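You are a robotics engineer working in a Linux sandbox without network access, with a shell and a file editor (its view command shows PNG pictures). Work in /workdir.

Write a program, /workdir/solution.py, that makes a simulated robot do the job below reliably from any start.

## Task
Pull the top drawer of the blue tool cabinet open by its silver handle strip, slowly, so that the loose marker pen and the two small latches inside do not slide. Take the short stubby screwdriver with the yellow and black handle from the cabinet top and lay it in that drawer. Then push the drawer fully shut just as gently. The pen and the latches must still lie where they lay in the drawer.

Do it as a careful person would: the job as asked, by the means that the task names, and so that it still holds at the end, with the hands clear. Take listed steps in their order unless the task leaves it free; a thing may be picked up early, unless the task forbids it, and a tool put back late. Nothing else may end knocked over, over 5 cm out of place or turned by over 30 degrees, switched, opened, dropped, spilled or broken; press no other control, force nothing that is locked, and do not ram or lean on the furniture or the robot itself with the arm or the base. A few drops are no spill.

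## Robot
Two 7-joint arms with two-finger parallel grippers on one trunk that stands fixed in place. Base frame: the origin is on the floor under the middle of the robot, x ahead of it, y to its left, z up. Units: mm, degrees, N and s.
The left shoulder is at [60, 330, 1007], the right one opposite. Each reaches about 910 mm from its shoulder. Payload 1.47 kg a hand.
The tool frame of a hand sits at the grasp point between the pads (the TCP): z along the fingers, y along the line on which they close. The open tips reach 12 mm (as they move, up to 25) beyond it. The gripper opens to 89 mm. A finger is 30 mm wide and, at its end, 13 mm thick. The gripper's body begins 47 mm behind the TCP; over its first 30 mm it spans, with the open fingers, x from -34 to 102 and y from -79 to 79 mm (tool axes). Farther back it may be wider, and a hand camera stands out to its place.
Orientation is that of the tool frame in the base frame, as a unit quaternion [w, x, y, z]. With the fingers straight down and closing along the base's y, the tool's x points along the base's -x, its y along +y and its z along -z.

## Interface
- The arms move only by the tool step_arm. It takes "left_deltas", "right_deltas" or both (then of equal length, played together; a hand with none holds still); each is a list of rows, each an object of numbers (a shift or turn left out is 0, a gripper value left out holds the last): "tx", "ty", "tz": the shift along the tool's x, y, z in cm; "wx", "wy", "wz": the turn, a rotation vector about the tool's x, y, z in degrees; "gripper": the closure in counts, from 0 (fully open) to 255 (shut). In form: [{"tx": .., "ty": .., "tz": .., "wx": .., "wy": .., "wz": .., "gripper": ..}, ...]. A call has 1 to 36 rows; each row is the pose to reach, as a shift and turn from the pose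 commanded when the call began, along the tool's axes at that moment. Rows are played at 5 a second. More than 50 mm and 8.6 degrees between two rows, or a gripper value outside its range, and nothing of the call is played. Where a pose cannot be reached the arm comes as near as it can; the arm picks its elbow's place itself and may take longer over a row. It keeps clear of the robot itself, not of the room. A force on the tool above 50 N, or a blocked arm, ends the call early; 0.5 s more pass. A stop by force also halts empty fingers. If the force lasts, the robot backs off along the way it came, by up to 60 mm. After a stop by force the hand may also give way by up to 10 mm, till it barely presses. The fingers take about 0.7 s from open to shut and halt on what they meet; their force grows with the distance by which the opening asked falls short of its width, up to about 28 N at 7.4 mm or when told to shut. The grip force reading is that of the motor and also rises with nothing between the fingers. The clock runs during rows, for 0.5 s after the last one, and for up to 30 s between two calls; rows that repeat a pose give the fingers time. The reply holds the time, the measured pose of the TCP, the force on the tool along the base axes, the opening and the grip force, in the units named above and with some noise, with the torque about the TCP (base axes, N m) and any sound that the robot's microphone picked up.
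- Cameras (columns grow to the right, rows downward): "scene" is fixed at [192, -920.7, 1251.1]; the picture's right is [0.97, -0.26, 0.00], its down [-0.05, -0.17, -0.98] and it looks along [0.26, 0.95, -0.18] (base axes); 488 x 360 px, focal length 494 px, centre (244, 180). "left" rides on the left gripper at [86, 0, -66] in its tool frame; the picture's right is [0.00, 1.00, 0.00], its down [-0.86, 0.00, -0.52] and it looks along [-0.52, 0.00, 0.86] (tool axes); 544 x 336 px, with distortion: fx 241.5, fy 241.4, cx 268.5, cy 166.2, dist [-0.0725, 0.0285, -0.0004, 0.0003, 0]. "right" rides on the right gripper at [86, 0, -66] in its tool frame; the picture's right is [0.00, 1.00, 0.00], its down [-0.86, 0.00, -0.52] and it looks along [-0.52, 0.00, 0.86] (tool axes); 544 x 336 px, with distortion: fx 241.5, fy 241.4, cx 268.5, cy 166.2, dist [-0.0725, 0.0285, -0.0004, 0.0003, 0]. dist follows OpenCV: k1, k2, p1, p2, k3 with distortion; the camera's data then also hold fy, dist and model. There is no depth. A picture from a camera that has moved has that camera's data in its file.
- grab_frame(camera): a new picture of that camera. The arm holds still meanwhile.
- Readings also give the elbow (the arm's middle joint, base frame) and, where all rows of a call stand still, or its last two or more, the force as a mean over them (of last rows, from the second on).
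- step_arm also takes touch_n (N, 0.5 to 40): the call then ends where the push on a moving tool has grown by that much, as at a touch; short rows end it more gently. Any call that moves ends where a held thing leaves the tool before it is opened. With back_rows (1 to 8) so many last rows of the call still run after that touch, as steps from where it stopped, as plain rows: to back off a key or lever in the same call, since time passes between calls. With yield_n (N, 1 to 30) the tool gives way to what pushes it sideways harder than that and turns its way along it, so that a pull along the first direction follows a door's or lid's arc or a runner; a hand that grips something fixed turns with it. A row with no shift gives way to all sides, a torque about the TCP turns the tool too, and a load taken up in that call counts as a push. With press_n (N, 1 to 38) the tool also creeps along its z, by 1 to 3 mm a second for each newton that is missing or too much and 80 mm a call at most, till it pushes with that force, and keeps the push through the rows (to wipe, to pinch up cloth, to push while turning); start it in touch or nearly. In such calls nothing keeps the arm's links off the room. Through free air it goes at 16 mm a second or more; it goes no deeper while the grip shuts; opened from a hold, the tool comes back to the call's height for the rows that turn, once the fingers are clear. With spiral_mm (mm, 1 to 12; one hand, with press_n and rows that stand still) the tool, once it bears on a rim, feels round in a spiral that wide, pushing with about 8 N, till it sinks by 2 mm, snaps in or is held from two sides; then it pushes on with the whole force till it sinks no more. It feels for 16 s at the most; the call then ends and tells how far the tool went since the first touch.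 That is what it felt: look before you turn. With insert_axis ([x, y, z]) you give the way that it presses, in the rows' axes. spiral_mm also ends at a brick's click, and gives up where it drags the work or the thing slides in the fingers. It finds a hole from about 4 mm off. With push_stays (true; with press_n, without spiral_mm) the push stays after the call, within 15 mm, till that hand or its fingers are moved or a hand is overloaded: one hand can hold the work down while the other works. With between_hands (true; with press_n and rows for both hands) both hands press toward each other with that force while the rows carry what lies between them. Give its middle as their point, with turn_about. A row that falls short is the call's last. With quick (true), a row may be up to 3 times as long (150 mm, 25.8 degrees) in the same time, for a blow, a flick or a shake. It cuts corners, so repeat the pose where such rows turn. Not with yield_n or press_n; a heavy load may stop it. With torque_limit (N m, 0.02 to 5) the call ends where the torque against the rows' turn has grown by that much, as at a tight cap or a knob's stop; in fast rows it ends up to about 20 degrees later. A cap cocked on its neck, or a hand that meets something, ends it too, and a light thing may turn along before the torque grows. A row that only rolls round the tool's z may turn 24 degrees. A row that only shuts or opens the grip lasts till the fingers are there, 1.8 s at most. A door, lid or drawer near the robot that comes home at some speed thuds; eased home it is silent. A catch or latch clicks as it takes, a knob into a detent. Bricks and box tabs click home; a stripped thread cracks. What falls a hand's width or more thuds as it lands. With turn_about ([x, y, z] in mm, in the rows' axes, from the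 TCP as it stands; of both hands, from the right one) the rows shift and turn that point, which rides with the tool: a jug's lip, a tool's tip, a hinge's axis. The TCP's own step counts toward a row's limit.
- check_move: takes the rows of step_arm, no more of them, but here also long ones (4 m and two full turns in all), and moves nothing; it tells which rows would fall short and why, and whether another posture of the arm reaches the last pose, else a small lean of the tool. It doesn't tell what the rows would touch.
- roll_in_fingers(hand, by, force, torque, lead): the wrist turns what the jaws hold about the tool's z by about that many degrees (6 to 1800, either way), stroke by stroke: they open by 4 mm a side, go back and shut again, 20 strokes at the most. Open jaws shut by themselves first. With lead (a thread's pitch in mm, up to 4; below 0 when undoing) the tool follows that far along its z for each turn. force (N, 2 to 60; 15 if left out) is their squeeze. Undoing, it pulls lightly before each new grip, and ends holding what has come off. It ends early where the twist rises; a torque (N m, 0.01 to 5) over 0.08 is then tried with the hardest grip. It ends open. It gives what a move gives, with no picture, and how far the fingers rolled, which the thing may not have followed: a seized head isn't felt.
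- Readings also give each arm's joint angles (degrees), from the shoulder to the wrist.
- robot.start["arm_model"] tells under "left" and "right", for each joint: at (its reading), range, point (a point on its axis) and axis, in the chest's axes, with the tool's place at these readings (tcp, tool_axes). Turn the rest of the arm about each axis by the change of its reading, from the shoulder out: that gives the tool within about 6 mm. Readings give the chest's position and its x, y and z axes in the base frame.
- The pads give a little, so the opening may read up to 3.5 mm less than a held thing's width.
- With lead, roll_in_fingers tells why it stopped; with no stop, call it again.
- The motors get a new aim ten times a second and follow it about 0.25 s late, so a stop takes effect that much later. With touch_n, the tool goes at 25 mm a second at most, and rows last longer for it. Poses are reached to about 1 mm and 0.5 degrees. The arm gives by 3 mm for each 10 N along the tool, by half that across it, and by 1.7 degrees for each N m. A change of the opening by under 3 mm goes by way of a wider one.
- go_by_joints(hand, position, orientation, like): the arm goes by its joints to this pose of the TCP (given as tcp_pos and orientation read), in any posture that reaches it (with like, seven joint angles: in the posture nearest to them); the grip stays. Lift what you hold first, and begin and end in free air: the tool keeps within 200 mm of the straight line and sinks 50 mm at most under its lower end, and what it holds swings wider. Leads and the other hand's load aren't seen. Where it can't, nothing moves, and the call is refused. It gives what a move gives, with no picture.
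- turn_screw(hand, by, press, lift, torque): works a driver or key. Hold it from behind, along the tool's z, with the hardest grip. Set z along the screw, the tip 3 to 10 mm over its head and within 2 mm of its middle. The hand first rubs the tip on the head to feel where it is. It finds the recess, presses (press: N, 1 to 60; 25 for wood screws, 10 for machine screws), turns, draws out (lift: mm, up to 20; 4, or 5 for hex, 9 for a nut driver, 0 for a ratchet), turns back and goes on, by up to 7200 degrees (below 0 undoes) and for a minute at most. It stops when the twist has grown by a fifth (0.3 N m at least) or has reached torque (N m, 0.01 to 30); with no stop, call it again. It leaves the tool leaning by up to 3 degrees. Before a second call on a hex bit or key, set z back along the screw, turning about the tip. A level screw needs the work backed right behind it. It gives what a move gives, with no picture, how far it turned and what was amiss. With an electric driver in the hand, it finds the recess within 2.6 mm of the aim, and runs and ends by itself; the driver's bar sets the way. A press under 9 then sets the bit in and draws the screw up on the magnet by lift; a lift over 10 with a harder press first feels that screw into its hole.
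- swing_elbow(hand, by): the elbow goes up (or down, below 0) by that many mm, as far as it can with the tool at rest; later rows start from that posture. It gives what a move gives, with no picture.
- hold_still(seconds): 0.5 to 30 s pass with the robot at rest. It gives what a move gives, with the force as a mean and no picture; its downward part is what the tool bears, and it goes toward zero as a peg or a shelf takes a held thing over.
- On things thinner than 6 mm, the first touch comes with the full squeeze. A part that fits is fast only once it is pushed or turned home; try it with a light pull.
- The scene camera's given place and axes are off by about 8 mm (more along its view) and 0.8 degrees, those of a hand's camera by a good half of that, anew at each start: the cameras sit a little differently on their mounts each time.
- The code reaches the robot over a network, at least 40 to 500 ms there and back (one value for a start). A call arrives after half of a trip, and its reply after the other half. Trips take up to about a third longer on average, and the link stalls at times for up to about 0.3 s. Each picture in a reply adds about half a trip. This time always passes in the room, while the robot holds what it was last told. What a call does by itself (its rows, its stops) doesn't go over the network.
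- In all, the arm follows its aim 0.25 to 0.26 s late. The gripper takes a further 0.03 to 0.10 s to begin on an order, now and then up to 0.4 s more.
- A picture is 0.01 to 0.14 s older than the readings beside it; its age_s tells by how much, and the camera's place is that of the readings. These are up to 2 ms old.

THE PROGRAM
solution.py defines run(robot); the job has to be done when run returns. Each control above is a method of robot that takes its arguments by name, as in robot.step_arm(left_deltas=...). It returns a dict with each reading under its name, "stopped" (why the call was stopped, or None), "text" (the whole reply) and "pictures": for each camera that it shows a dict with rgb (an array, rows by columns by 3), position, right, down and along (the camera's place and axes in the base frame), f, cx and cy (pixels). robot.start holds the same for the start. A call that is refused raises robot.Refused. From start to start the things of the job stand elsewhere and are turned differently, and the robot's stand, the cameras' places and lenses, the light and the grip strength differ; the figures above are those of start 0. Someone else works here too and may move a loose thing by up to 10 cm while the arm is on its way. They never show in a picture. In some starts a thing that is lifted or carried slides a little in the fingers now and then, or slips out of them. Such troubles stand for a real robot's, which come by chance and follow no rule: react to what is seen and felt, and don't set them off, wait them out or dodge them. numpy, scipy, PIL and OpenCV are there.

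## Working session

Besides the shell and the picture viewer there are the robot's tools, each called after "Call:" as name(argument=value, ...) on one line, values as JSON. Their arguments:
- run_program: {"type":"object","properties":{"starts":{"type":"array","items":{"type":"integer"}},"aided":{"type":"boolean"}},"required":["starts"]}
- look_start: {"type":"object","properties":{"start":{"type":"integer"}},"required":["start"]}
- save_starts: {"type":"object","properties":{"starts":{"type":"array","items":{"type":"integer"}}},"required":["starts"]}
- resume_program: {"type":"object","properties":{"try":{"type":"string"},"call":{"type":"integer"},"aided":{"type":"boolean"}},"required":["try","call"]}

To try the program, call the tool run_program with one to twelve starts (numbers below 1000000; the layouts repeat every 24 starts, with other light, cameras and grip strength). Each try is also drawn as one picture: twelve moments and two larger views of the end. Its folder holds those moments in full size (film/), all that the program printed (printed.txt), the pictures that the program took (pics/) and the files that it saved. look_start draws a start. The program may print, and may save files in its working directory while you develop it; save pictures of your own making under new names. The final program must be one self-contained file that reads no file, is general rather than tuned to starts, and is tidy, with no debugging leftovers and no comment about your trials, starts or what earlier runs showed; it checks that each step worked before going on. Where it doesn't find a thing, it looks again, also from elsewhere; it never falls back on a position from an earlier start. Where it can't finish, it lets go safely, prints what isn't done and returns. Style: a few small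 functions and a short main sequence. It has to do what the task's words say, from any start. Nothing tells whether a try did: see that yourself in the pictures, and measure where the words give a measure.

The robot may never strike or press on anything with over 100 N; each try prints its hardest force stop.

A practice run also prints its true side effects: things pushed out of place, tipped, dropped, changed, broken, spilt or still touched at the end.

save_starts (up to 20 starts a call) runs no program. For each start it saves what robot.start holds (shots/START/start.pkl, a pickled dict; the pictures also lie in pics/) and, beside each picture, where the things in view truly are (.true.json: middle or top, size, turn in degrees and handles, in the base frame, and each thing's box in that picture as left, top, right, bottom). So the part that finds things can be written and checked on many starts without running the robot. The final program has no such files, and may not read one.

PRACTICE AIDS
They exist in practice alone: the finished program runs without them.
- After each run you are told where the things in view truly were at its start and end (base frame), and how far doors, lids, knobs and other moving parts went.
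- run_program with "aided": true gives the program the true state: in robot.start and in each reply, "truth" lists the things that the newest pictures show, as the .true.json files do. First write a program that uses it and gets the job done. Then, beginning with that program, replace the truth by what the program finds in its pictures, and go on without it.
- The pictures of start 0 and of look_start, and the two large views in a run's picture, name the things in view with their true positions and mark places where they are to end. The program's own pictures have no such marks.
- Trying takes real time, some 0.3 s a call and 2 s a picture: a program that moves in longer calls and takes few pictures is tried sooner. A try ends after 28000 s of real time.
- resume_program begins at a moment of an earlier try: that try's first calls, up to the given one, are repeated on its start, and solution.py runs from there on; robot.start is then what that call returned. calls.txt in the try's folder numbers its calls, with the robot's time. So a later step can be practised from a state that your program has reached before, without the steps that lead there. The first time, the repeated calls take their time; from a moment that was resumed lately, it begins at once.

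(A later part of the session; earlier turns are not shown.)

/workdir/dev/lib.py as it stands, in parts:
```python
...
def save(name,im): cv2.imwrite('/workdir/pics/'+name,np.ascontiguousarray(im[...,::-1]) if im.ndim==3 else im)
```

View /tmp/m.png

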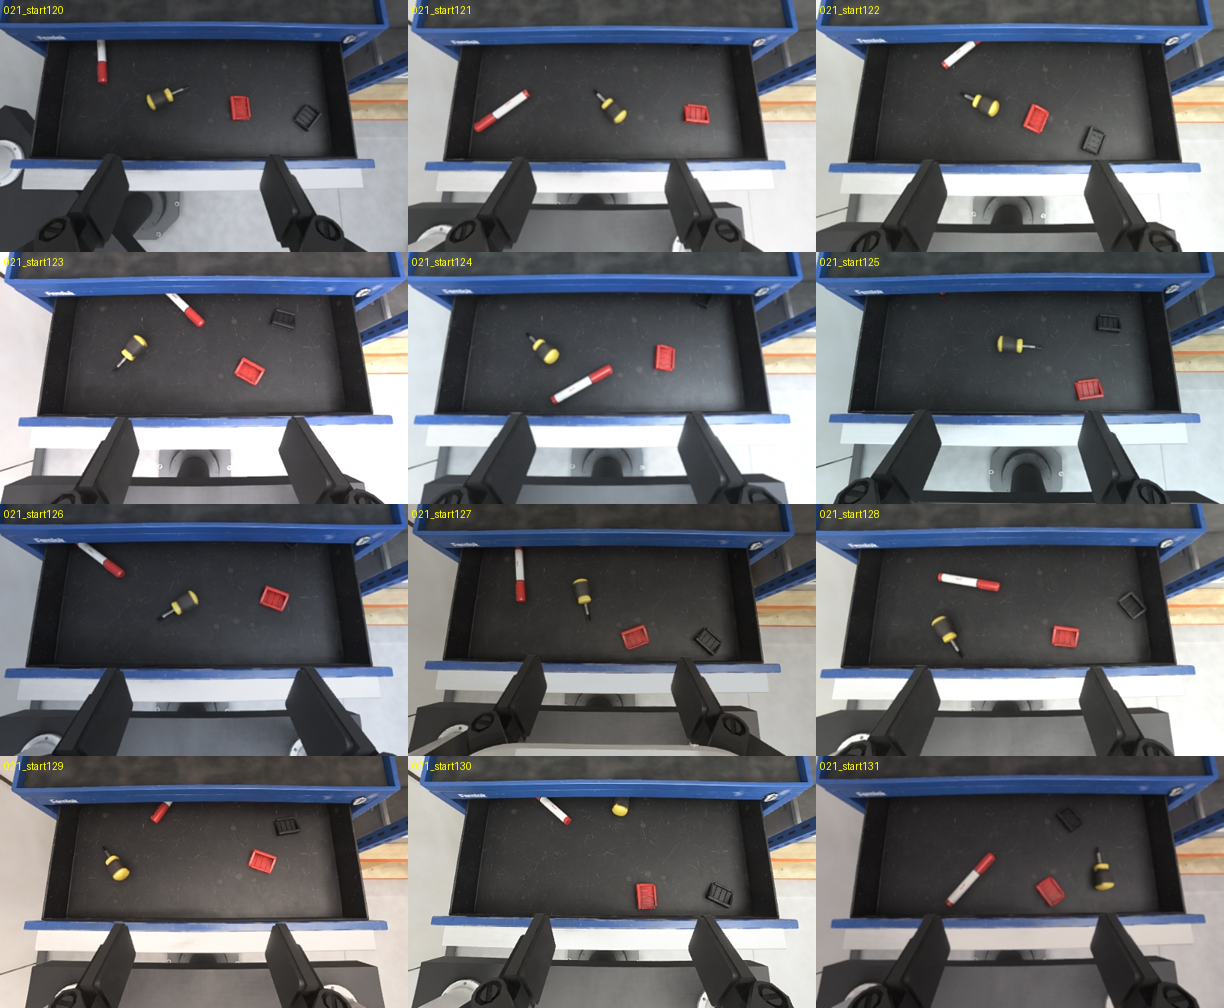

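View /workdir/runs/021_start130/film.png

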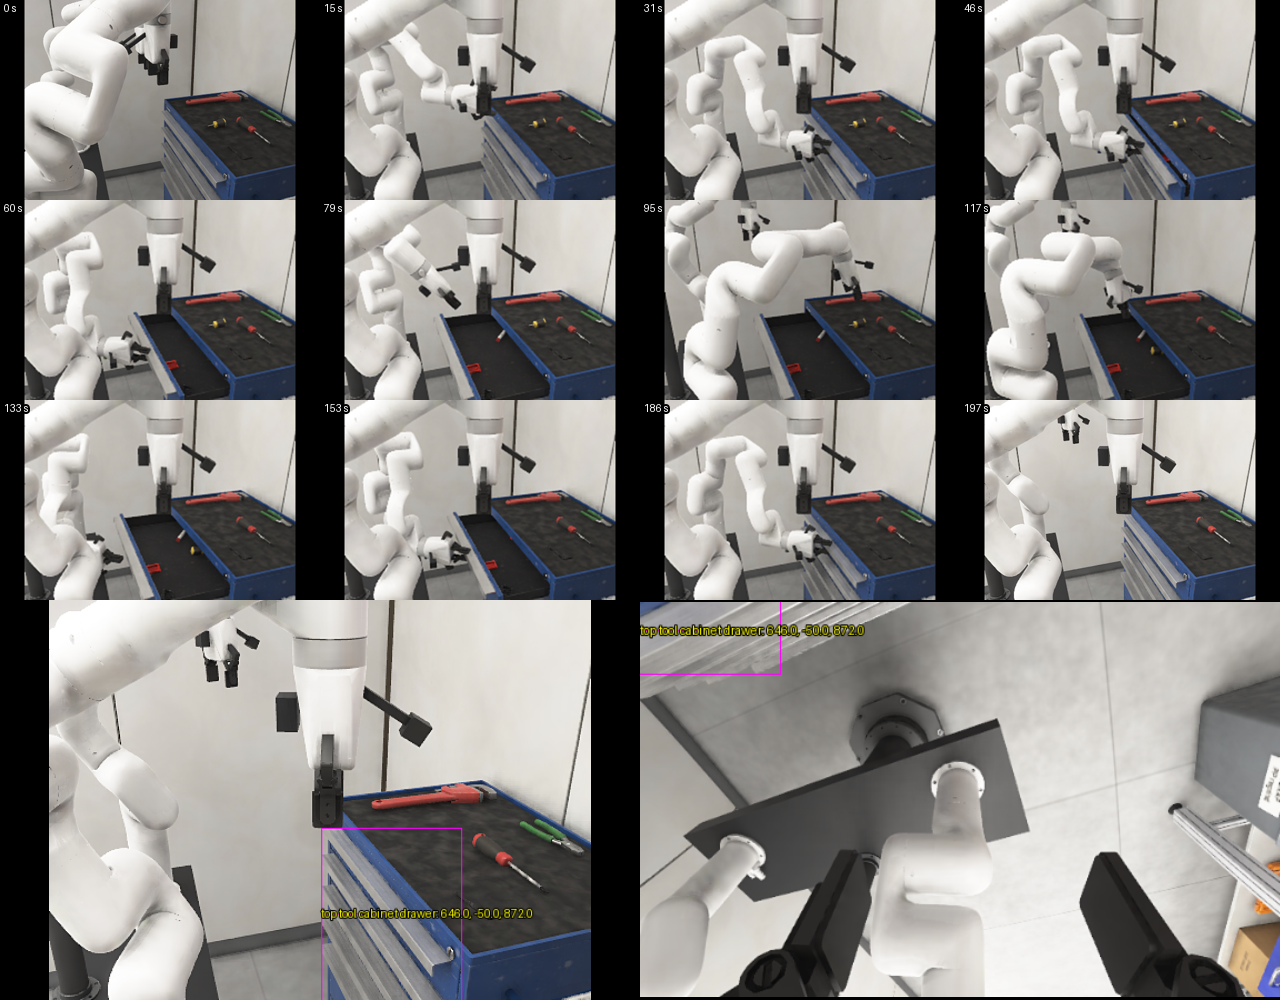

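Call:
run_program(starts=[132,133,134,135,136,137,138,139,140,141,142,143])

```text
start 132: the program ran to its end; ended at 224 s after 74 calls; force stops 0; side effects: none; picture: runs/022_start132/film.png
truly, at the start (base frame, mm): top tool cabinet drawer middle [646.0, 50.0, 872.0], slid to 0.0 (shut 0.0, open 375.0); stubby screwdriver middle [831.0, -16.0, 976.0], turned -122.0 degrees; hex key middle [617.0, -190.0, 962.0], turned -84.0 degrees; flat screwdriver middle [748.0, -92.0, 975.0], turned -86.0 degrees
truly, at the end (base frame, mm): top tool cabinet drawer middle [646.0, 50.0, 872.0], slid to -0.0 (shut 0.0, open 375.0); stubby screwdriver middle [677.0, 76.0, 869.0], turned -140.0 degrees
truly, parts that move: top tool cabinet drawer slides from 0 (shut) to 375 (open) mm: 0 at the start, 0 to 238.1 on the way, -0 at the end; second tool cabinet drawer slides from 0 (shut) to 375 (open) mm: 0 at the start, 0 to 0 on the way, 0 at the end; third tool cabinet drawer slides from 0 (shut) to 375 (open) mm: 0 at the start, 0 to 0 on the way, 0 at the end; fourth tool cabinet drawer slides from 0 (shut) to 375 (open) mm: 0 at the start, 0 to 0 on the way, 0 at the end
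Done.

start 133: the program ran to its end; ended at 201 s after 72 calls; force stops 0; side effects: none; picture: runs/022_start133/film.png
truly, at the start (base frame, mm): top tool cabinet drawer middle [696.0, 0.0, 872.0], slid to 0.0 (shut 0.0, open 375.0); stubby screwdriver middle [643.0, 86.0, 976.0], turned -168.0 degrees; hex key middle [667.0, -28.0, 962.0], turned -84.0 degrees
truly, at the end (base frame, mm): top tool cabinet drawer middle [696.0, 0.0, 872.0], slid to 0.0 (shut 0.0, open 375.0); stubby screwdriver middle [680.0, 70.0, 869.0], turned -138.0 degrees; latch middle [676.0, -107.0, 859.0], turned -85.0 degrees; latch middle [768.0, -254.0, 859.0], turned -154.0 degrees
truly, parts that move: top tool cabinet drawer slides from 0 (shut) to 375 (open) mm: 0 at the start, 0 to 238.6 on the way, 0 at the end; second tool cabinet drawer slides from 0 (shut) to 375 (open) mm: 0 at the start, 0 to 0 on the way, 0 at the end; third tool cabinet drawer slides from 0 (shut) to 375 (open) mm: 0 at the start, 0 to 0 on the way, 0 at the end; fourth tool cabinet drawer slides from 0 (shut) to 375 (open) mm: 0 at the start, 0 to 0 on the way, 0 at the end
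Done.

start 134: the program ran to its end; ended at 248 s after 85 calls; force stops 0; side effects: none; picture: runs/022_start134/film.png
truly, at the start (base frame, mm): top tool cabinet drawer middle [646.0, -100.0, 872.0], slid to 0.0 (shut 0.0, open 375.0); stubby screwdriver middle [636.0, -94.0, 976.0], turned -102.0 degrees; hex key middle [584.0, -160.0, 962.0], turned -84.0 degrees; flat screwdriver middle [715.0, -63.0, 975.0], turned -86.0 degrees
truly, at the end (base frame, mm): top tool cabinet drawer middle [646.0, -100.0, 872.0], slid to -0.0 (shut 0.0, open 375.0); stubby screwdriver middle [617.0, -119.0, 869.0], turned -149.0 degrees; latch middle [567.0, -304.0, 859.0], turned -139.0 degrees; latch middle [661.0, -351.0, 859.0], turned -14.0 degrees; marker pen middle [718.0, 56.0, 861.0], turned -73.0 degrees
truly, parts that move: top tool cabinet drawer slides from 0 (shut) to 375 (open) mm: 0 at the start, 0 to 238.7 on the way, -0 at the end; second tool cabinet drawer slides from 0 (shut) to 375 (open) mm: 0 at the start, 0 to 0 on the way, 0 at the end; third tool cabinet drawer slides from 0 (shut) to 375 (open) mm: 0 at the start, 0 to 0 on the way, 0 at the end; fourth tool cabinet drawer slides from 0 (shut) to 375 (open) mm: 0 at the start, 0 to 0 on the way, 0 at the end
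Done.

start 135: the program ran to its end; ended at 222 s after 73 calls; force stops 0; side effects: none; picture: runs/022_start135/film.png
truly, at the start (base frame, mm): top tool cabinet drawer middle [696.0, 0.0, 872.0], slid to 0.0 (shut 0.0, open 375.0); stubby screwdriver middle [679.0, 94.0, 976.0], turned -17.0 degrees; hex key middle [667.0, -150.0, 962.0], turned -84.0 degrees
truly, at the end (base frame, mm): top tool cabinet drawer middle [696.0, 0.0, 872.0], slid to -0.0 (shut 0.0, open 375.0); stubby screwdriver middle [707.0, 13.0, 869.0], turned -38.0 degrees; latch middle [719.0, -83.0, 859.0], turned 85.0 degrees; latch middle [642.0, -263.0, 859.0], turned -50.0 degrees; marker pen middle [814.0, 105.0, 861.0], turned -1.0 degrees
truly, parts that move: top tool cabinet drawer slides from 0 (shut) to 375 (open) mm: 0 at the start, 0 to 239.1 on the way, -0 at the end; second tool cabinet drawer slides from 0 (shut) to 375 (open) mm: 0 at the start, 0 to 0 on the way, 0 at the end; third tool cabinet drawer slides from 0 (shut) to 375 (open) mm: 0 at the start, 0 to 0 on the way, 0 at the end; fourth tool cabinet drawer slides from 0 (shut) to 375 (open) mm: 0 at the start, 0 to 0 on the way, 0 at the end
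Done.

start 136: the program ran to its end; ended at 233 s after 82 calls; force stops 0; side effects: none; picture: runs/022_start136/film.png
truly, at the start (base frame, mm): top tool cabinet drawer middle [646.0, -50.0, 872.0], slid to 0.0 (shut 0.0, open 375.0); stubby screwdriver middle [597.0, -93.0, 976.0], turned 27.0 degrees; hex key middle [685.0, -110.0, 962.0], turned -84.0 degrees
truly, at the end (base frame, mm): top tool cabinet drawer middle [646.0, -50.0, 872.0], slid to -0.0 (shut 0.0, open 375.0); stubby screwdriver middle [640.0, 33.0, 869.0], turned 39.0 degrees; latch middle [680.0, -155.0, 859.0], turned 140.0 degrees; latch middle [635.0, -309.0, 859.0], turned -57.0 degrees
truly, parts that move: top tool cabinet drawer slides from 0 (shut) to 375 (open) mm: 0 at the start, 0 to 238.6 on the way, -0 at the end; second tool cabinet drawer slides from 0 (shut) to 375 (open) mm: 0 at the start, 0 to 0 on the way, 0 at the end; third tool cabinet drawer slides from 0 (shut) to 375 (open) mm: 0 at the start, 0 to 0 on the way, 0 at the end; fourth tool cabinet drawer slides from 0 (shut) to 375 (open) mm: 0 at the start, 0 to 0 on the way, 0 at the end
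Done.

start 137: the program ran to its end; ended at 211 s after 74 calls; force stops 0; side effects: none; picture: runs/022_start137/film.png
truly, at the start (base frame, mm): top tool cabinet drawer middle [646.0, -50.0, 872.0], slid to 0.0 (shut 0.0, open 375.0); stubby screwdriver middle [653.0, -187.0, 976.0], turned 77.0 degrees
truly, at the end (base frame, mm): top tool cabinet drawer middle [646.0, -50.0, 872.0], slid to -0.0 (shut 0.0, open 375.0); latch middle [610.0, -202.0, 859.0], turned 141.0 degrees; latch middle [786.0, -297.0, 859.0], turned 38.0 degrees
truly, parts that move: top tool cabinet drawer slides from 0 (shut) to 375 (open) mm: 0 at the start, 0 to 238.1 on the way, -0 at the end; second tool cabinet drawer slides from 0 (shut) to 375 (open) mm: 0 at the start, 0 to 0 on the way, 0 at the end; third tool cabinet drawer slides from 0 (shut) to 375 (open) mm: 0 at the start, 0 to 0 on the way, 0 at the end; fourth tool cabinet drawer slides from 0 (shut) to 375 (open) mm: 0 at the start, 0 to 0 on the way, 0 at the end
Done.

start 138: the program ran to its end; ended at 239 s after 73 calls; force stops 0; side effects: none; picture: runs/022_start138/film.png
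truly, at the start (base frame, mm): top tool cabinet drawer middle [696.0, 0.0, 872.0], slid to 0.0 (shut 0.0, open 375.0); stubby screwdriver middle [829.0, -144.0, 976.0], turned -39.0 degrees
truly, at the end (base frame, mm): top tool cabinet drawer middle [696.0, 0.0, 872.0], slid to -0.0 (shut 0.0, open 375.0); stubby screwdriver middle [683.0, 122.0, 869.0], turned 98.0 degrees; latch middle [713.0, -66.0, 859.0], turned -154.0 degrees
truly, parts that move: top tool cabinet drawer slides from 0 (shut) to 375 (open) mm: 0 at the start, 0 to 239.5 on the way, -0 at the end; second tool cabinet drawer slides from 0 (shut) to 375 (open) mm: 0 at the start, 0 to 0 on the way, 0 at the end; third tool cabinet drawer slides from 0 (shut) to 375 (open) mm: 0 at the start, 0 to 0 on the way, 0 at the end; fourth tool cabinet drawer slides from 0 (shut) to 375 (open) mm: 0 at the start, 0 to 0 on the way, 0 at the end
Done.

start 139: the program ran to its end; ended at 214 s after 74 calls; force stops 0; side effects: none; picture: runs/022_start139/film.png
truly, at the start (base frame, mm): top tool cabinet drawer middle [646.0, -50.0, 872.0], slid to 0.0 (shut 0.0, open 375.0); stubby screwdriver middle [647.0, -87.0, 976.0], turned -42.0 degrees; hex key middle [617.0, -224.0, 962.0], turned -84.0 degrees
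truly, at the end (base frame, mm): top tool cabinet drawer middle [646.0, -50.0, 872.0], slid to 0.0 (shut 0.0, open 375.0); stubby screwdriver middle [676.0, 10.0, 869.0], turned 59.0 degrees; latch middle [613.0, -90.0, 859.0], turned -73.0 degrees; latch middle [642.0, -194.0, 859.0], turned 136.0 degrees; marker pen middle [642.0, 126.0, 861.0], turned -84.0 degrees
truly, parts that move: top tool cabinet drawer slides from 0 (shut) to 375 (open) mm: 0 at the start, 0 to 238.4 on the way, 0 at the end; second tool cabinet drawer slides from 0 (shut) to 375 (open) mm: 0 at the start, 0 to 0 on the way, 0 at the end; third tool cabinet drawer slides from 0 (shut) to 375 (open) mm: 0 at the start, 0 to 0 on the way, 0 at the end; fourth tool cabinet drawer slides from 0 (shut) to 375 (open) mm: 0 at the start, 0 to 0 on the way, 0 at the end
Done.

start 140: the program ran to its end; ended at 233 s after 73 calls; force stops 0; side effects: none; picture: runs/022_start140/film.png
truly, at the start (base frame, mm): top tool cabinet drawer middle [646.0, 0.0, 872.0], slid to 0.0 (shut 0.0, open 375.0); stubby screwdriver middle [642.0, 46.0, 976.0], turned -102.0 degrees; hex key middle [617.0, -238.0, 962.0], turned -84.0 degrees
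truly, at the end (base frame, mm): top tool cabinet drawer middle [646.0, 0.0, 872.0], slid to 0.0 (shut 0.0, open 375.0); latch middle [672.0, -137.0, 859.0], turned -146.0 degrees; latch middle [804.0, -259.0, 859.0], turned -151.0 degrees; marker pen middle [727.0, 68.0, 861.0], turned 73.0 degrees
truly, parts that move: top tool cabinet drawer slides from 0 (shut) to 375 (open) mm: 0 at the start, 0 to 238 on the way, 0 at the end; second tool cabinet drawer slides from 0 (shut) to 375 (open) mm: 0 at the start, 0 to 0 on the way, 0 at the end; third tool cabinet drawer slides from 0 (shut) to 375 (open) mm: 0 at the start, 0 to 0 on the way, 0 at the end; fourth tool cabinet drawer slides from 0 (shut) to 375 (open) mm: 0 at the start, 0 to 0 on the way, 0 at the end
Done.

start 141: the program ran to its end; ended at 222 s after 73 calls; force stops 0; side effects: none; picture: runs/022_start141/film.png
truly, at the start (base frame, mm): top tool cabinet drawer middle [646.0, -50.0, 872.0], slid to 0.0 (shut 0.0, open 375.0); stubby screwdriver middle [600.0, -2.0, 976.0], turned -154.0 degrees; hex key middle [617.0, -277.0, 962.0], turned -84.0 degrees
truly, at the end (base frame, mm): top tool cabinet drawer middle [646.0, -50.0, 872.0], slid to -0.0 (shut 0.0, open 375.0); stubby screwdriver middle [649.0, 136.0, 869.0], turned -122.0 degrees; latch middle [633.0, -119.0, 859.0], turned -20.0 degrees; latch middle [570.0, -278.0, 859.0], turned 175.0 degrees; marker pen middle [615.0, 41.0, 861.0], turned -32.0 degrees
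truly, parts that move: top tool cabinet drawer slides from 0 (shut) to 375 (open) mm: 0 at the start, 0 to 239.4 on the way, -0 at the end; second tool cabinet drawer slides from 0 (shut) to 375 (open) mm: 0 at the start, 0 to 0 on the way, 0 at the end; third tool cabinet drawer slides from 0 (shut) to 375 (open) mm: 0 at the start, 0 to 0 on the way, 0 at the end; fourth tool cabinet drawer slides from 0 (shut) to 375 (open) mm: 0 at the start, 0 to 0 on the way, 0 at the end
Done.

start 142: the program ran to its end; ended at 223 s after 72 calls; force stops 0; side effects: none; picture: runs/022_start142/film.png
truly, at the start (base frame, mm): top tool cabinet drawer middle [646.0, 0.0, 872.0], slid to 0.0 (shut 0.0, open 375.0); stubby screwdriver middle [651.0, -19.0, 976.0], turned -91.0 degrees; hex key middle [706.0, -60.0, 962.0], turned -84.0 degrees
truly, at the end (base frame, mm): top tool cabinet drawer middle [646.0, 0.0, 872.0], slid to 0.0 (shut 0.0, open 375.0); stubby screwdriver middle [648.0, 2.0, 869.0], turned -90.0 degrees
truly, parts that move: top tool cabinet drawer slides from 0 (shut) to 375 (open) mm: 0 at the start, 0 to 237.8 on the way, 0 at the end; second tool cabinet drawer slides from 0 (shut) to 375 (open) mm: 0 at the start, 0 to 0 on the way, 0 at the end; third tool cabinet drawer slides from 0 (shut) to 375 (open) mm: 0 at the start, 0 to 0 on the way, 0 at the end; fourth tool cabinet drawer slides from 0 (shut) to 375 (open) mm: 0 at the start, 0 to 0 on the way, 0 at the end
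Done.

start 143: the program ran to its end; ended at 230 s after 81 calls; force stops 0; side effects: none; picture: runs/022_start143/film.png
truly, at the start (base frame, mm): top tool cabinet drawer middle [646.0, -50.0, 872.0], slid to 0.0 (shut 0.0, open 375.0); stubby screwdriver middle [738.0, 44.0, 976.0], turned 83.0 degrees; hex key middle [617.0, -226.0, 962.0], turned -84.0 degrees
truly, at the end (base frame, mm): top tool cabinet drawer middle [646.0, -50.0, 872.0], slid to -0.0 (shut 0.0, open 375.0); latch middle [606.0, -106.0, 859.0], turned -131.0 degrees; latch middle [693.0, -214.0, 859.0], turned 82.0 degrees; marker pen middle [624.0, 70.0, 861.0], turned 55.0 degrees
truly, parts that move: top tool cabinet drawer slides from 0 (shut) to 375 (open) mm: 0 at the start, 0 to 236 on the way, -0 at the end; second tool cabinet drawer slides from 0 (shut) to 375 (open) mm: 0 at the start, 0 to 0 on the way, 0 at the end; third tool cabinet drawer slides from 0 (shut) to 375 (open) mm: 0 at the start, 0 to 0 on the way, 0 at the end; fourth tool cabinet drawer slides from 0 (shut) to 375 (open) mm: 0 at the start, 0 to 0 on the way, 0 at the end
Done.
```

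```bash
cd /workdir; ls runs/022_start132; cat > dev/pairs.py <<'E'
import sys,glob
from PIL import Image, ImageDraw
ds=sorted(sum([glob.glob('/workdir/runs/'+p) for p in sys.argv[1:]],[]))
n=2; w,h=340,150
W=Image.new('RGB',(n*(2*w+10),((len(ds)+n-1)//n)*(h+4)),(255,255,255))
for i,d in enumerate(ds):
    g=[f for f in sorted(glob.glob(d+'/pics/*.png')) if '/000_' not in f]
    for k,f in enumerate((g[0],g[-1])):
        im=Image.open(f).convert('RGB').crop((20,25,524,247)).resize((w,h)).point(lambda v:min(255,int(255*(v/255)**0.75)))
        ImageDraw.Draw(im).text((4,2),d.split('start')[-1]+(' before',' after')[k],fill=(255,255,0))
        W.paste(im,((i%n)*(2*w+10)+k*w,(i//n)*(h+4)))
W.save('/tmp/m.png')
E
python3 dev/pairs.py '022*'; cat runs/022_start132/printed.txt; grep -rl "truly" runs/022_start132 | head
cat > dev/ref.py <<'E'
# reference place of pen and latches in the drawer (drawer shut), by layout, from first sight in the aided logs
import glob,re,collections,pickle
ref=collections.defaultdict(dict)
for f in sorted(glob.glob('/workdir/runs/01[2-9]_start*/log.txt')+glob.glob('/workdir/runs/020_start*/log.txt')):
    lay=int(re.search(r'start(\d+)',f)[1])%24
    for l in open(f):
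        if l.strip().startswith('truth'):
            t=eval(l.strip()[6:]); dr=[x for x in t if 'drawer' in x[0]]
            if not dr: continue
            for name,c,yaw in t:
                if name in('latch','marker pen'):
                    key=(name,round(c[1]/25))
                    if not any(k[0]==name and abs(v[1]-c[1])<8 for k,v in ref[lay].items()):
                        ref[lay][key]=(round(c[0]+dr[0][2]),c[1],yaw)
for k in sorted(ref): print(k,k+120,[(n[0][0],)+v for n,v in ref[k].items()])
E
python3 dev/ref.py
```

```text
calls.txt
film
film.png
pics
printed.txt
solution.py
Done.
0 120 [('l', 839, -32.0, 49.0), ('l', 929, -150.0, -177.0), ('m', 705, 278.0, -126.0)]
1 121 [('l', 632, -298.0, 84.0), ('l', 816, -320.0, -66.0), ('m', 641, 129.0, 128.0)]
2 122 [('l', 673, -95.0, -23.0), ('l', 625, -215.0, -25.0), ('m', 839, 60.0, -47.0)]
3 123 [('l', 671, -144.0, -120.0), ('l', 792, -230.0, 73.0), ('m', 826, 1.0, -137.0)]
5 125 [('l', 680, -107.0, 97.0), ('l', 827, -162.0, 84.0), ('m', 959, 180.0, 142.0)]
6 126 [('l', 672, -207.0, -111.0), ('l', 820, -254.0, -139.0), ('m', 766, 171.0, -127.0)]
7 127 [('l', 585, -119.0, -70.0), ('l', 579, -279.0, 46.0), ('m', 731, 146.0, -171.0)]
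8 128 [('l', 591, -165.0, -98.0), ('l', 659, -316.0, -144.0), ('m', 713, 38.0, -101.0)]
9 129 [('l', 656, -127.0, -110.0), ('l', 742, -190.0, 99.0), ('m', 810, 80.0, 148.0)]
10 130 [('l', 576, -120.0, 3.0), ('l', 580, -279.0, 64.0), ('m', 789, 100.0, 48.0)]
11 131 [('l', 581, -117.0, 35.0), ('l', 743, -168.0, 36.0), ('m', 608, 47.0, -41.0)]
12 132 [('l', 637, -73.0, -107.0), ('l', 823, -142.0, -6.0), ('m', 584, 183.0, -87.0)]
13 133 [('l', 676, -107.0, -85.0), ('l', 768, -254.0, -154.0)]
14 134 [('l', 567, -304.0, -139.0), ('l', 661, -351.0, -14.0), ('m', 718, 56.0, -73.0)]
15 135 [('l', 719, -83.0, 85.0), ('l', 642, -263.0, -50.0), ('m', 814, 105.0, -1.0)]
16 136 [('l', 680, -154.0, 140.0), ('l', 635, -309.0, -57.0)]
17 137 [('l', 610, -202.0, 141.0), ('l', 787, -297.0, 38.0)]
18 138 [('l', 713, -66.0, -154.0), ('l', 786, -245.0, 112.0), ('m', 879, 99.0, 124.0)]
19 139 [('l', 613, -89.0, -73.0), ('l', 642, -193.0, 136.0), ('m', 642, 126.0, -83.0)]
20 140 [('l', 673, -137.0, -146.0), ('l', 805, -259.0, -151.0), ('m', 727, 68.0, 73.0)]
21 141 [('l', 633, -119.0, -20.0), ('l', 570, -278.0, 175.0), ('m', 615, 41.0, -32.0)]
22 142 [('l', 608, -165.0, -105.0), ('l', 618, -271.0, 89.0), ('m', 584, 214.0, -76.0)]
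23 143 [('l', 607, -106.0, -131.0), ('l', 693, -214.0, 82.0), ('m', 624, 70.0, 55.0)]
```

View /tmp/m.png

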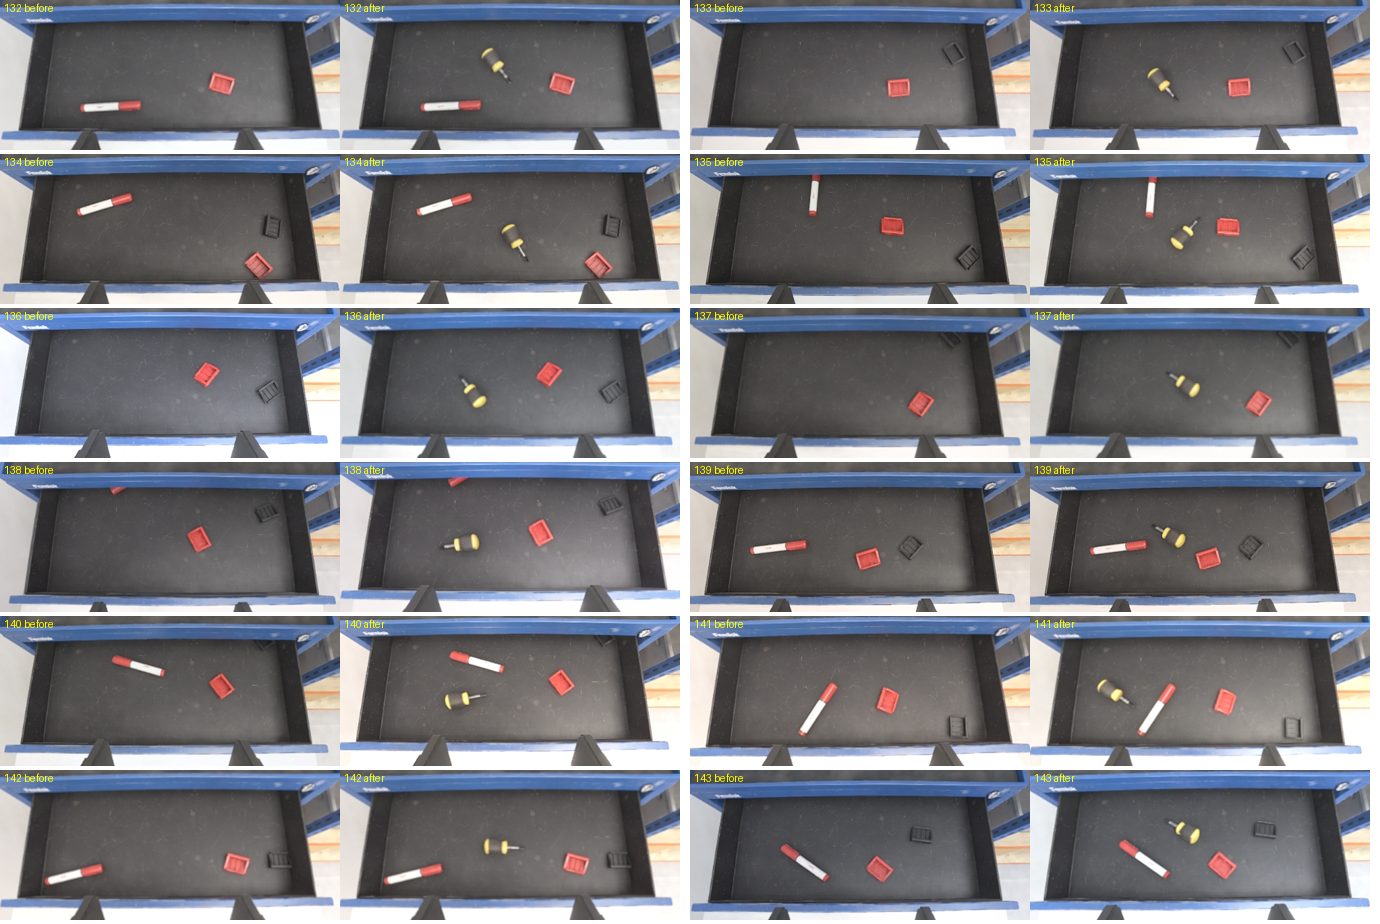

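Call:
run_program(starts=[24000,48005,72012,96018,120023,144002,168008,192001,216006,240014,264003,288020])

```text
start 24000: the program ran to its end; ended at 200 s after 71 calls; force stops 0; side effects: none; picture: runs/023_start24000/film.png
truly, at the start (base frame, mm): top tool cabinet drawer middle [704.0, 210.0, 872.0], slid to 0.0 (shut 0.0, open 375.0); stubby screwdriver middle [681.0, 159.0, 976.0], turned -58.0 degrees
truly, at the end (base frame, mm): top tool cabinet drawer middle [704.0, 210.0, 872.0], slid to 0.0 (shut 0.0, open 375.0); stubby screwdriver middle [627.0, 229.0, 869.0], turned -93.0 degrees; latch middle [769.0, 136.0, 859.0], turned 49.0 degrees; latch middle [860.0, 18.0, 859.0], turned -177.0 degrees; marker pen middle [636.0, 446.0, 861.0], turned -126.0 degrees
truly, parts that move: top tool cabinet drawer slides from 0 (shut) to 375 (open) mm: 0 at the start, 0 to 239.5 on the way, 0 at the end; second tool cabinet drawer slides from 0 (shut) to 375 (open) mm: 0 at the start, 0 to 0 on the way, 0 at the end; third tool cabinet drawer slides from 0 (shut) to 375 (open) mm: 0 at the start, 0 to 0 on the way, 0 at the end; fourth tool cabinet drawer slides from 0 (shut) to 375 (open) mm: 0 at the start, 0 to 0 on the way, 0 at the end
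Done.

start 48005: the program ran to its end; ended at 205 s after 73 calls; force stops 0; side effects: none; picture: runs/023_start48005/film.png
truly, at the start (base frame, mm): top tool cabinet drawer middle [746.0, 50.0, 872.0], slid to 0.0 (shut 0.0, open 375.0); stubby screwdriver middle [845.0, -39.0, 976.0], turned -74.0 degrees; hex key middle [717.0, 38.0, 962.0], turned -84.0 degrees
truly, at the end (base frame, mm): top tool cabinet drawer middle [746.0, 50.0, 872.0], slid to 0.0 (shut 0.0, open 375.0); stubby screwdriver middle [757.0, 56.0, 869.0], turned -98.0 degrees; latch middle [680.0, -107.0, 859.0], turned 97.0 degrees; latch middle [827.0, -162.0, 859.0], turned 84.0 degrees; marker pen middle [959.0, 180.0, 861.0], turned 142.0 degrees
truly, parts that move: top tool cabinet drawer slides from 0 (shut) to 375 (open) mm: 0 at the start, 0 to 239.6 on the way, 0 at the end; second tool cabinet drawer slides from 0 (shut) to 375 (open) mm: 0 at the start, 0 to 0 on the way, 0 at the end; third tool cabinet drawer slides from 0 (shut) to 375 (open) mm: 0 at the start, 0 to 0 on the way, 0 at the end; fourth tool cabinet drawer slides from 0 (shut) to 375 (open) mm: 0 at the start, 0 to 0 on the way, 0 at the end
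Done.

start 72012: the program ran to its end; ended at 214 s after 73 calls; force stops 0; side effects: none; picture: runs/023_start72012/film.png
truly, at the start (base frame, mm): top tool cabinet drawer middle [646.0, 50.0, 872.0], slid to 0.0 (shut 0.0, open 375.0); stubby screwdriver middle [831.0, -16.0, 976.0], turned -122.0 degrees; hex key middle [617.0, -190.0, 962.0], turned -84.0 degrees
truly, at the end (base frame, mm): top tool cabinet drawer middle [646.0, 50.0, 872.0], slid to -0.0 (shut 0.0, open 375.0); stubby screwdriver middle [672.0, 62.0, 869.0], turned -124.0 degrees
truly, parts that move: top tool cabinet drawer slides from 0 (shut) to 375 (open) mm: 0 at the start, 0 to 239 on the way, -0 at the end; second tool cabinet drawer slides from 0 (shut) to 375 (open) mm: 0 at the start, 0 to 0 on the way, 0 at the end; third tool cabinet drawer slides from 0 (shut) to 375 (open) mm: 0 at the start, 0 to 0 on the way, 0 at the end; fourth tool cabinet drawer slides from 0 (shut) to 375 (open) mm: 0 at the start, 0 to 0 on the way, 0 at the end
Done.

start 96018: the program ran to its end; ended at 229 s after 79 calls; force stops 0; side effects: none; picture: runs/023_start96018/film.png
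truly, at the start (base frame, mm): top tool cabinet drawer middle [696.0, 0.0, 872.0], slid to 0.0 (shut 0.0, open 375.0); stubby screwdriver middle [829.0, -144.0, 976.0], turned -39.0 degrees
truly, at the end (base frame, mm): top tool cabinet drawer middle [696.0, 0.0, 872.0], slid to -0.0 (shut 0.0, open 375.0)
truly, parts that move: top tool cabinet drawer slides from 0 (shut) to 375 (open) mm: 0 at the start, 0 to 239 on the way, -0 at the end; second tool cabinet drawer slides from 0 (shut) to 375 (open) mm: 0 at the start, 0 to 0 on the way, 0 at the end; third tool cabinet drawer slides from 0 (shut) to 375 (open) mm: 0 at the start, 0 to 0 on the way, 0 at the end; fourth tool cabinet drawer slides from 0 (shut) to 375 (open) mm: 0 at the start, 0 to 0 on the way, 0 at the end
Done.

start 120023: the program ran to its end; ended at 223 s after 73 calls; force stops 0; side effects: none; picture: runs/023_start120023/film.png
truly, at the start (base frame, mm): top tool cabinet drawer middle [646.0, -50.0, 872.0], slid to 0.0 (shut 0.0, open 375.0); stubby screwdriver middle [738.0, 44.0, 976.0], turned 83.0 degrees; hex key middle [617.0, -226.0, 962.0], turned -84.0 degrees
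truly, at the end (base frame, mm): top tool cabinet drawer middle [646.0, -50.0, 872.0], slid to -0.0 (shut 0.0, open 375.0); latch middle [606.0, -106.0, 859.0], turned -131.0 degrees; latch middle [693.0, -214.0, 859.0], turned 82.0 degrees; marker pen middle [624.0, 70.0, 861.0], turned 55.0 degrees
truly, parts that move: top tool cabinet drawer slides from 0 (shut) to 375 (open) mm: 0 at the start, 0 to 239 on the way, -0 at the end; second tool cabinet drawer slides from 0 (shut) to 375 (open) mm: 0 at the start, 0 to 0 on the way, 0 at the end; third tool cabinet drawer slides from 0 (shut) to 375 (open) mm: 0 at the start, 0 to 0 on the way, 0 at the end; fourth tool cabinet drawer slides from 0 (shut) to 375 (open) mm: 0 at the start, 0 to 0 on the way, 0 at the end
Done.

start 144002: the program ran to its end; ended at 236 s after 81 calls; force stops 0; side effects: none; picture: runs/023_start144002/film.png
truly, at the start (base frame, mm): top tool cabinet drawer middle [696.0, -50.0, 872.0], slid to 0.0 (shut 0.0, open 375.0); stubby screwdriver middle [693.0, -300.0, 976.0], turned 79.0 degrees
truly, at the end (base frame, mm): top tool cabinet drawer middle [696.0, -50.0, 872.0], slid to 0.0 (shut 0.0, open 375.0); latch middle [673.0, -95.0, 859.0], turned -23.0 degrees; latch middle [625.0, -215.0, 859.0], turned -25.0 degrees; marker pen middle [839.0, 60.0, 861.0], turned -47.0 degrees
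truly, parts that move: top tool cabinet drawer slides from 0 (shut) to 375 (open) mm: 0 at the start, 0 to 239.4 on the way, 0 at the end; second tool cabinet drawer slides from 0 (shut) to 375 (open) mm: 0 at the start, 0 to 0 on the way, 0 at the end; third tool cabinet drawer slides from 0 (shut) to 375 (open) mm: 0 at the start, 0 to 0 on the way, 0 at the end; fourth tool cabinet drawer slides from 0 (shut) to 375 (open) mm: 0 at the start, 0 to 0 on the way, 0 at the end
Done.

start 168008: the program ran to its end; ended at 231 s after 69 calls; force stops 0; side effects: none; picture: runs/023_start168008/film.png
truly, at the start (base frame, mm): top tool cabinet drawer middle [646.0, -50.0, 872.0], slid to 0.0 (shut 0.0, open 375.0); stubby screwdriver middle [764.0, 2.0, 976.0], turned -73.0 degrees
truly, at the end (base frame, mm): top tool cabinet drawer middle [646.0, -50.0, 872.0], slid to -0.0 (shut 0.0, open 375.0); stubby screwdriver middle [636.0, 4.0, 869.0], turned -99.0 degrees; latch middle [591.0, -165.0, 859.0], turned -98.0 degrees; latch middle [658.0, -316.0, 859.0], turned -144.0 degrees; marker pen middle [713.0, 38.0, 861.0], turned -101.0 degrees
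truly, parts that move: top tool cabinet drawer slides from 0 (shut) to 375 (open) mm: 0 at the start, 0 to 239.2 on the way, -0 at the end; second tool cabinet drawer slides from 0 (shut) to 375 (open) mm: 0 at the start, 0 to 0 on the way, 0 at the end; third tool cabinet drawer slides from 0 (shut) to 375 (open) mm: 0 at the start, 0 to 0 on the way, 0 at the end; fourth tool cabinet drawer slides from 0 (shut) to 375 (open) mm: 0 at the start, 0 to 0 on the way, 0 at the end
The screwdriver slipped out of the fingers.
Done.

start 192001: the program ran to its end; ended at 246 s after 92 calls; force stops 0; side effects: none; picture: runs/023_start192001/film.png
truly, at the start (base frame, mm): top tool cabinet drawer middle [646.0, -100.0, 872.0], slid to 0.0 (shut 0.0, open 375.0); stubby screwdriver middle [617.0, -349.0, 976.0], turned 50.0 degrees; hex key middle [617.0, -233.0, 962.0], turned -84.0 degrees
truly, at the end (base frame, mm): top tool cabinet drawer middle [646.0, -100.0, 872.0], slid to 0.0 (shut 0.0, open 375.0); stubby screwdriver middle [646.0, -145.0, 866.0], turned 72.0 degrees; latch middle [632.0, -298.0, 859.0], turned 84.0 degrees; latch middle [816.0, -320.0, 859.0], turned -66.0 degrees; marker pen middle [641.0, 129.0, 861.0], turned 128.0 degrees
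truly, parts that move: top tool cabinet drawer slides from 0 (shut) to 375 (open) mm: 0 at the start, 0 to 238.9 on the way, 0 at the end; second tool cabinet drawer slides from 0 (shut) to 375 (open) mm: 0 at the start, 0 to 0 on the way, 0 at the end; third tool cabinet drawer slides from 0 (shut) to 375 (open) mm: 0 at the start, 0 to 0 on the way, 0 at the end; fourth tool cabinet drawer slides from 0 (shut) to 375 (open) mm: 0 at the start, 0 to 0 on the way, 0 at the end
The screwdriver slipped out of the fingers.
The screwdriver slipped out of the fingers.
Done.

start 216006: the program ran to its end; ended at 236 s after 81 calls; force stops 0; side effects: none; picture: runs/023_start216006/film.png
truly, at the start (base frame, mm): top tool cabinet drawer middle [646.0, -50.0, 872.0], slid to 0.0 (shut 0.0, open 375.0); stubby screwdriver middle [695.0, -5.0, 976.0], turned 109.0 degrees; hex key middle [617.0, -283.0, 962.0], turned -84.0 degrees
truly, at the end (base frame, mm): top tool cabinet drawer middle [646.0, -50.0, 872.0], slid to 0.0 (shut 0.0, open 375.0); stubby screwdriver middle [656.0, -5.0, 869.0], turned 123.0 degrees; latch middle [671.0, -207.0, 859.0], turned -111.0 degrees; latch middle [819.0, -254.0, 859.0], turned -139.0 degrees; marker pen middle [766.0, 171.0, 861.0], turned -127.0 degrees
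truly, parts that move: top tool cabinet drawer slides from 0 (shut) to 375 (open) mm: 0 at the start, 0 to 238.7 on the way, 0 at the end; second tool cabinet drawer slides from 0 (shut) to 375 (open) mm: 0 at the start, 0 to 0 on the way, 0 at the end; third tool cabinet drawer slides from 0 (shut) to 375 (open) mm: 0 at the start, 0 to 0 on the way, 0 at the end; fourth tool cabinet drawer slides from 0 (shut) to 375 (open) mm: 0 at the start, 0 to 0 on the way, 0 at the end
Done.

start 240014: the program ran to its end; ended at 237 s after 74 calls; force stops 0; side effects: none; picture: runs/023_start240014/film.png
truly, at the start (base frame, mm): top tool cabinet drawer middle [646.0, -100.0, 872.0], slid to 0.0 (shut 0.0, open 375.0); stubby screwdriver middle [636.0, -94.0, 976.0], turned -102.0 degrees; hex key middle [584.0, -160.0, 962.0], turned -84.0 degrees
truly, at the end (base frame, mm): top tool cabinet drawer middle [646.0, -100.0, 872.0], slid to -0.0 (shut 0.0, open 375.0); latch middle [567.0, -304.0, 859.0], turned -139.0 degrees; latch middle [661.0, -351.0, 859.0], turned -14.0 degrees; marker pen middle [718.0, 56.0, 861.0], turned -73.0 degrees
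truly, parts that move: top tool cabinet drawer slides from 0 (shut) to 375 (open) mm: 0 at the start, 0 to 237.8 on the way, -0 at the end; second tool cabinet drawer slides from 0 (shut) to 375 (open) mm: 0 at the start, 0 to 0 on the way, 0 at the end; third tool cabinet drawer slides from 0 (shut) to 375 (open) mm: 0 at the start, 0 to 0 on the way, 0 at the end; fourth tool cabinet drawer slides from 0 (shut) to 375 (open) mm: 0 at the start, 0 to 0 on the way, 0 at the end
Done.

start 264003: the program ran to its end; ended at 212 s after 74 calls; force stops 0; side effects: none; picture: runs/023_start264003/film.png
truly, at the start (base frame, mm): top tool cabinet drawer middle [696.0, -50.0, 872.0], slid to 0.0 (shut 0.0, open 375.0); stubby screwdriver middle [688.0, -37.0, 976.0], turned 142.0 degrees
truly, at the end (base frame, mm): top tool cabinet drawer middle [696.0, -50.0, 872.0], slid to -0.0 (shut 0.0, open 375.0); stubby screwdriver middle [673.0, 92.0, 869.0], turned 49.0 degrees; latch middle [671.0, -144.0, 859.0], turned -120.0 degrees; latch middle [792.0, -230.0, 859.0], turned 73.0 degrees; marker pen middle [826.0, 1.0, 861.0], turned -137.0 degrees
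truly, parts that move: top tool cabinet drawer slides from 0 (shut) to 375 (open) mm: 0 at the start, 0 to 238.7 on the way, -0 at the end; second tool cabinet drawer slides from 0 (shut) to 375 (open) mm: 0 at the start, 0 to 0 on the way, 0 at the end; third tool cabinet drawer slides from 0 (shut) to 375 (open) mm: 0 at the start, 0 to 0 on the way, 0 at the end; fourth tool cabinet drawer slides from 0 (shut) to 375 (open) mm: 0 at the start, 0 to 0 on the way, 0 at the end
Done.

start 288020: the program ran to its end; ended at 219 s after 74 calls; force stops 0; side effects: none; picture: runs/023_start288020/film.png
truly, at the start (base frame, mm): top tool cabinet drawer middle [646.0, 0.0, 872.0], slid to 0.0 (shut 0.0, open 375.0); stubby screwdriver middle [642.0, 46.0, 976.0], turned -102.0 degrees; hex key middle [617.0, -238.0, 962.0], turned -84.0 degrees
truly, at the end (base frame, mm): top tool cabinet drawer middle [646.0, 0.0, 872.0], slid to -0.0 (shut 0.0, open 375.0); latch middle [672.0, -137.0, 859.0], turned -146.0 degrees; latch middle [804.0, -259.0, 859.0], turned -151.0 degrees; marker pen middle [727.0, 68.0, 861.0], turned 73.0 degrees
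truly, parts that move: top tool cabinet drawer slides from 0 (shut) to 375 (open) mm: 0 at the start, 0 to 238.5 on the way, -0 at the end; second tool cabinet drawer slides from 0 (shut) to 375 (open) mm: 0 at the start, 0 to 0 on the way, 0 at the end; third tool cabinet drawer slides from 0 (shut) to 375 (open) mm: 0 at the start, 0 to 0 on the way, 0 at the end; fourth tool cabinet drawer slides from 0 (shut) to 375 (open) mm: 0 at the start, 0 to 0 on the way, 0 at the end
Done.
```

```bash
cd /workdir; python3 dev/pairs.py '023*'; for s in 168008 192001; do echo == $s; sed -n '30,72p' runs/023_start$s/calls.txt | awk '{printf "%s:%s:%s ",$1,$2,substr($4,1,4)}'; echo; done
```

```text
== 168008
30:109.1:step 31:109.5:grab 32:112.0:step 33:114.3:step 34:118.9:step 35:119.4:grab 36:124.2:step 37:126.4:step 38:130.5:step 39:134.9:step 40:138.2:step 41:140.9:step 42:143.1:step 43:147.9:go_b 44:148.4:grab 45:152.0:go_b 46:155.6:step 47:157.9:step 48:160.8:step 49:162.8:step 50:164.9:step 51:168.0:step 52:169.9:step 53:173.2:step 54:180.6:step 55:188.2:step 56:195.7:step 57:202.2:step 58:204.2:step 59:206.3:step 60:208.4:step 61:210.4:step 62:212.5:step 63:214.9:step 64:217.6:step 65:219.8:step 66:222.3:step 67:225.1:step 68:227.0:step 69:231.2:go_b 
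== 192001
30:91.3:grab 31:93.3:step 32:94.9:step 33:99.1:step 34:99.2:grab 35:103.3:step 36:105.8:step 37:107.4:step 38:109.5:step 39:112.7:go_b 40:112.8:grab 41:115.2:go_b 42:115.3:grab 43:121.9:go_b 44:123.5:step 45:123.6:grab 46:125.4:step 47:127.0:step 48:128.9:go_b 49:129.0:grab 50:136.5:go_b 51:138.1:step 52:138.2:grab 53:140.1:step 54:141.7:step 55:145.7:step 56:145.8:grab 57:150.0:step 58:151.8:step 59:156.8:step 60:160.4:step 61:162.4:step 62:164.6:step 63:166.6:step 64:169.1:go_b 65:169.3:grab 66:172.5:go_b 67:175.4:go_b 68:178.6:step 69:180.4:step 70:183.1:step 71:184.7:step 72:186.3:step 
```

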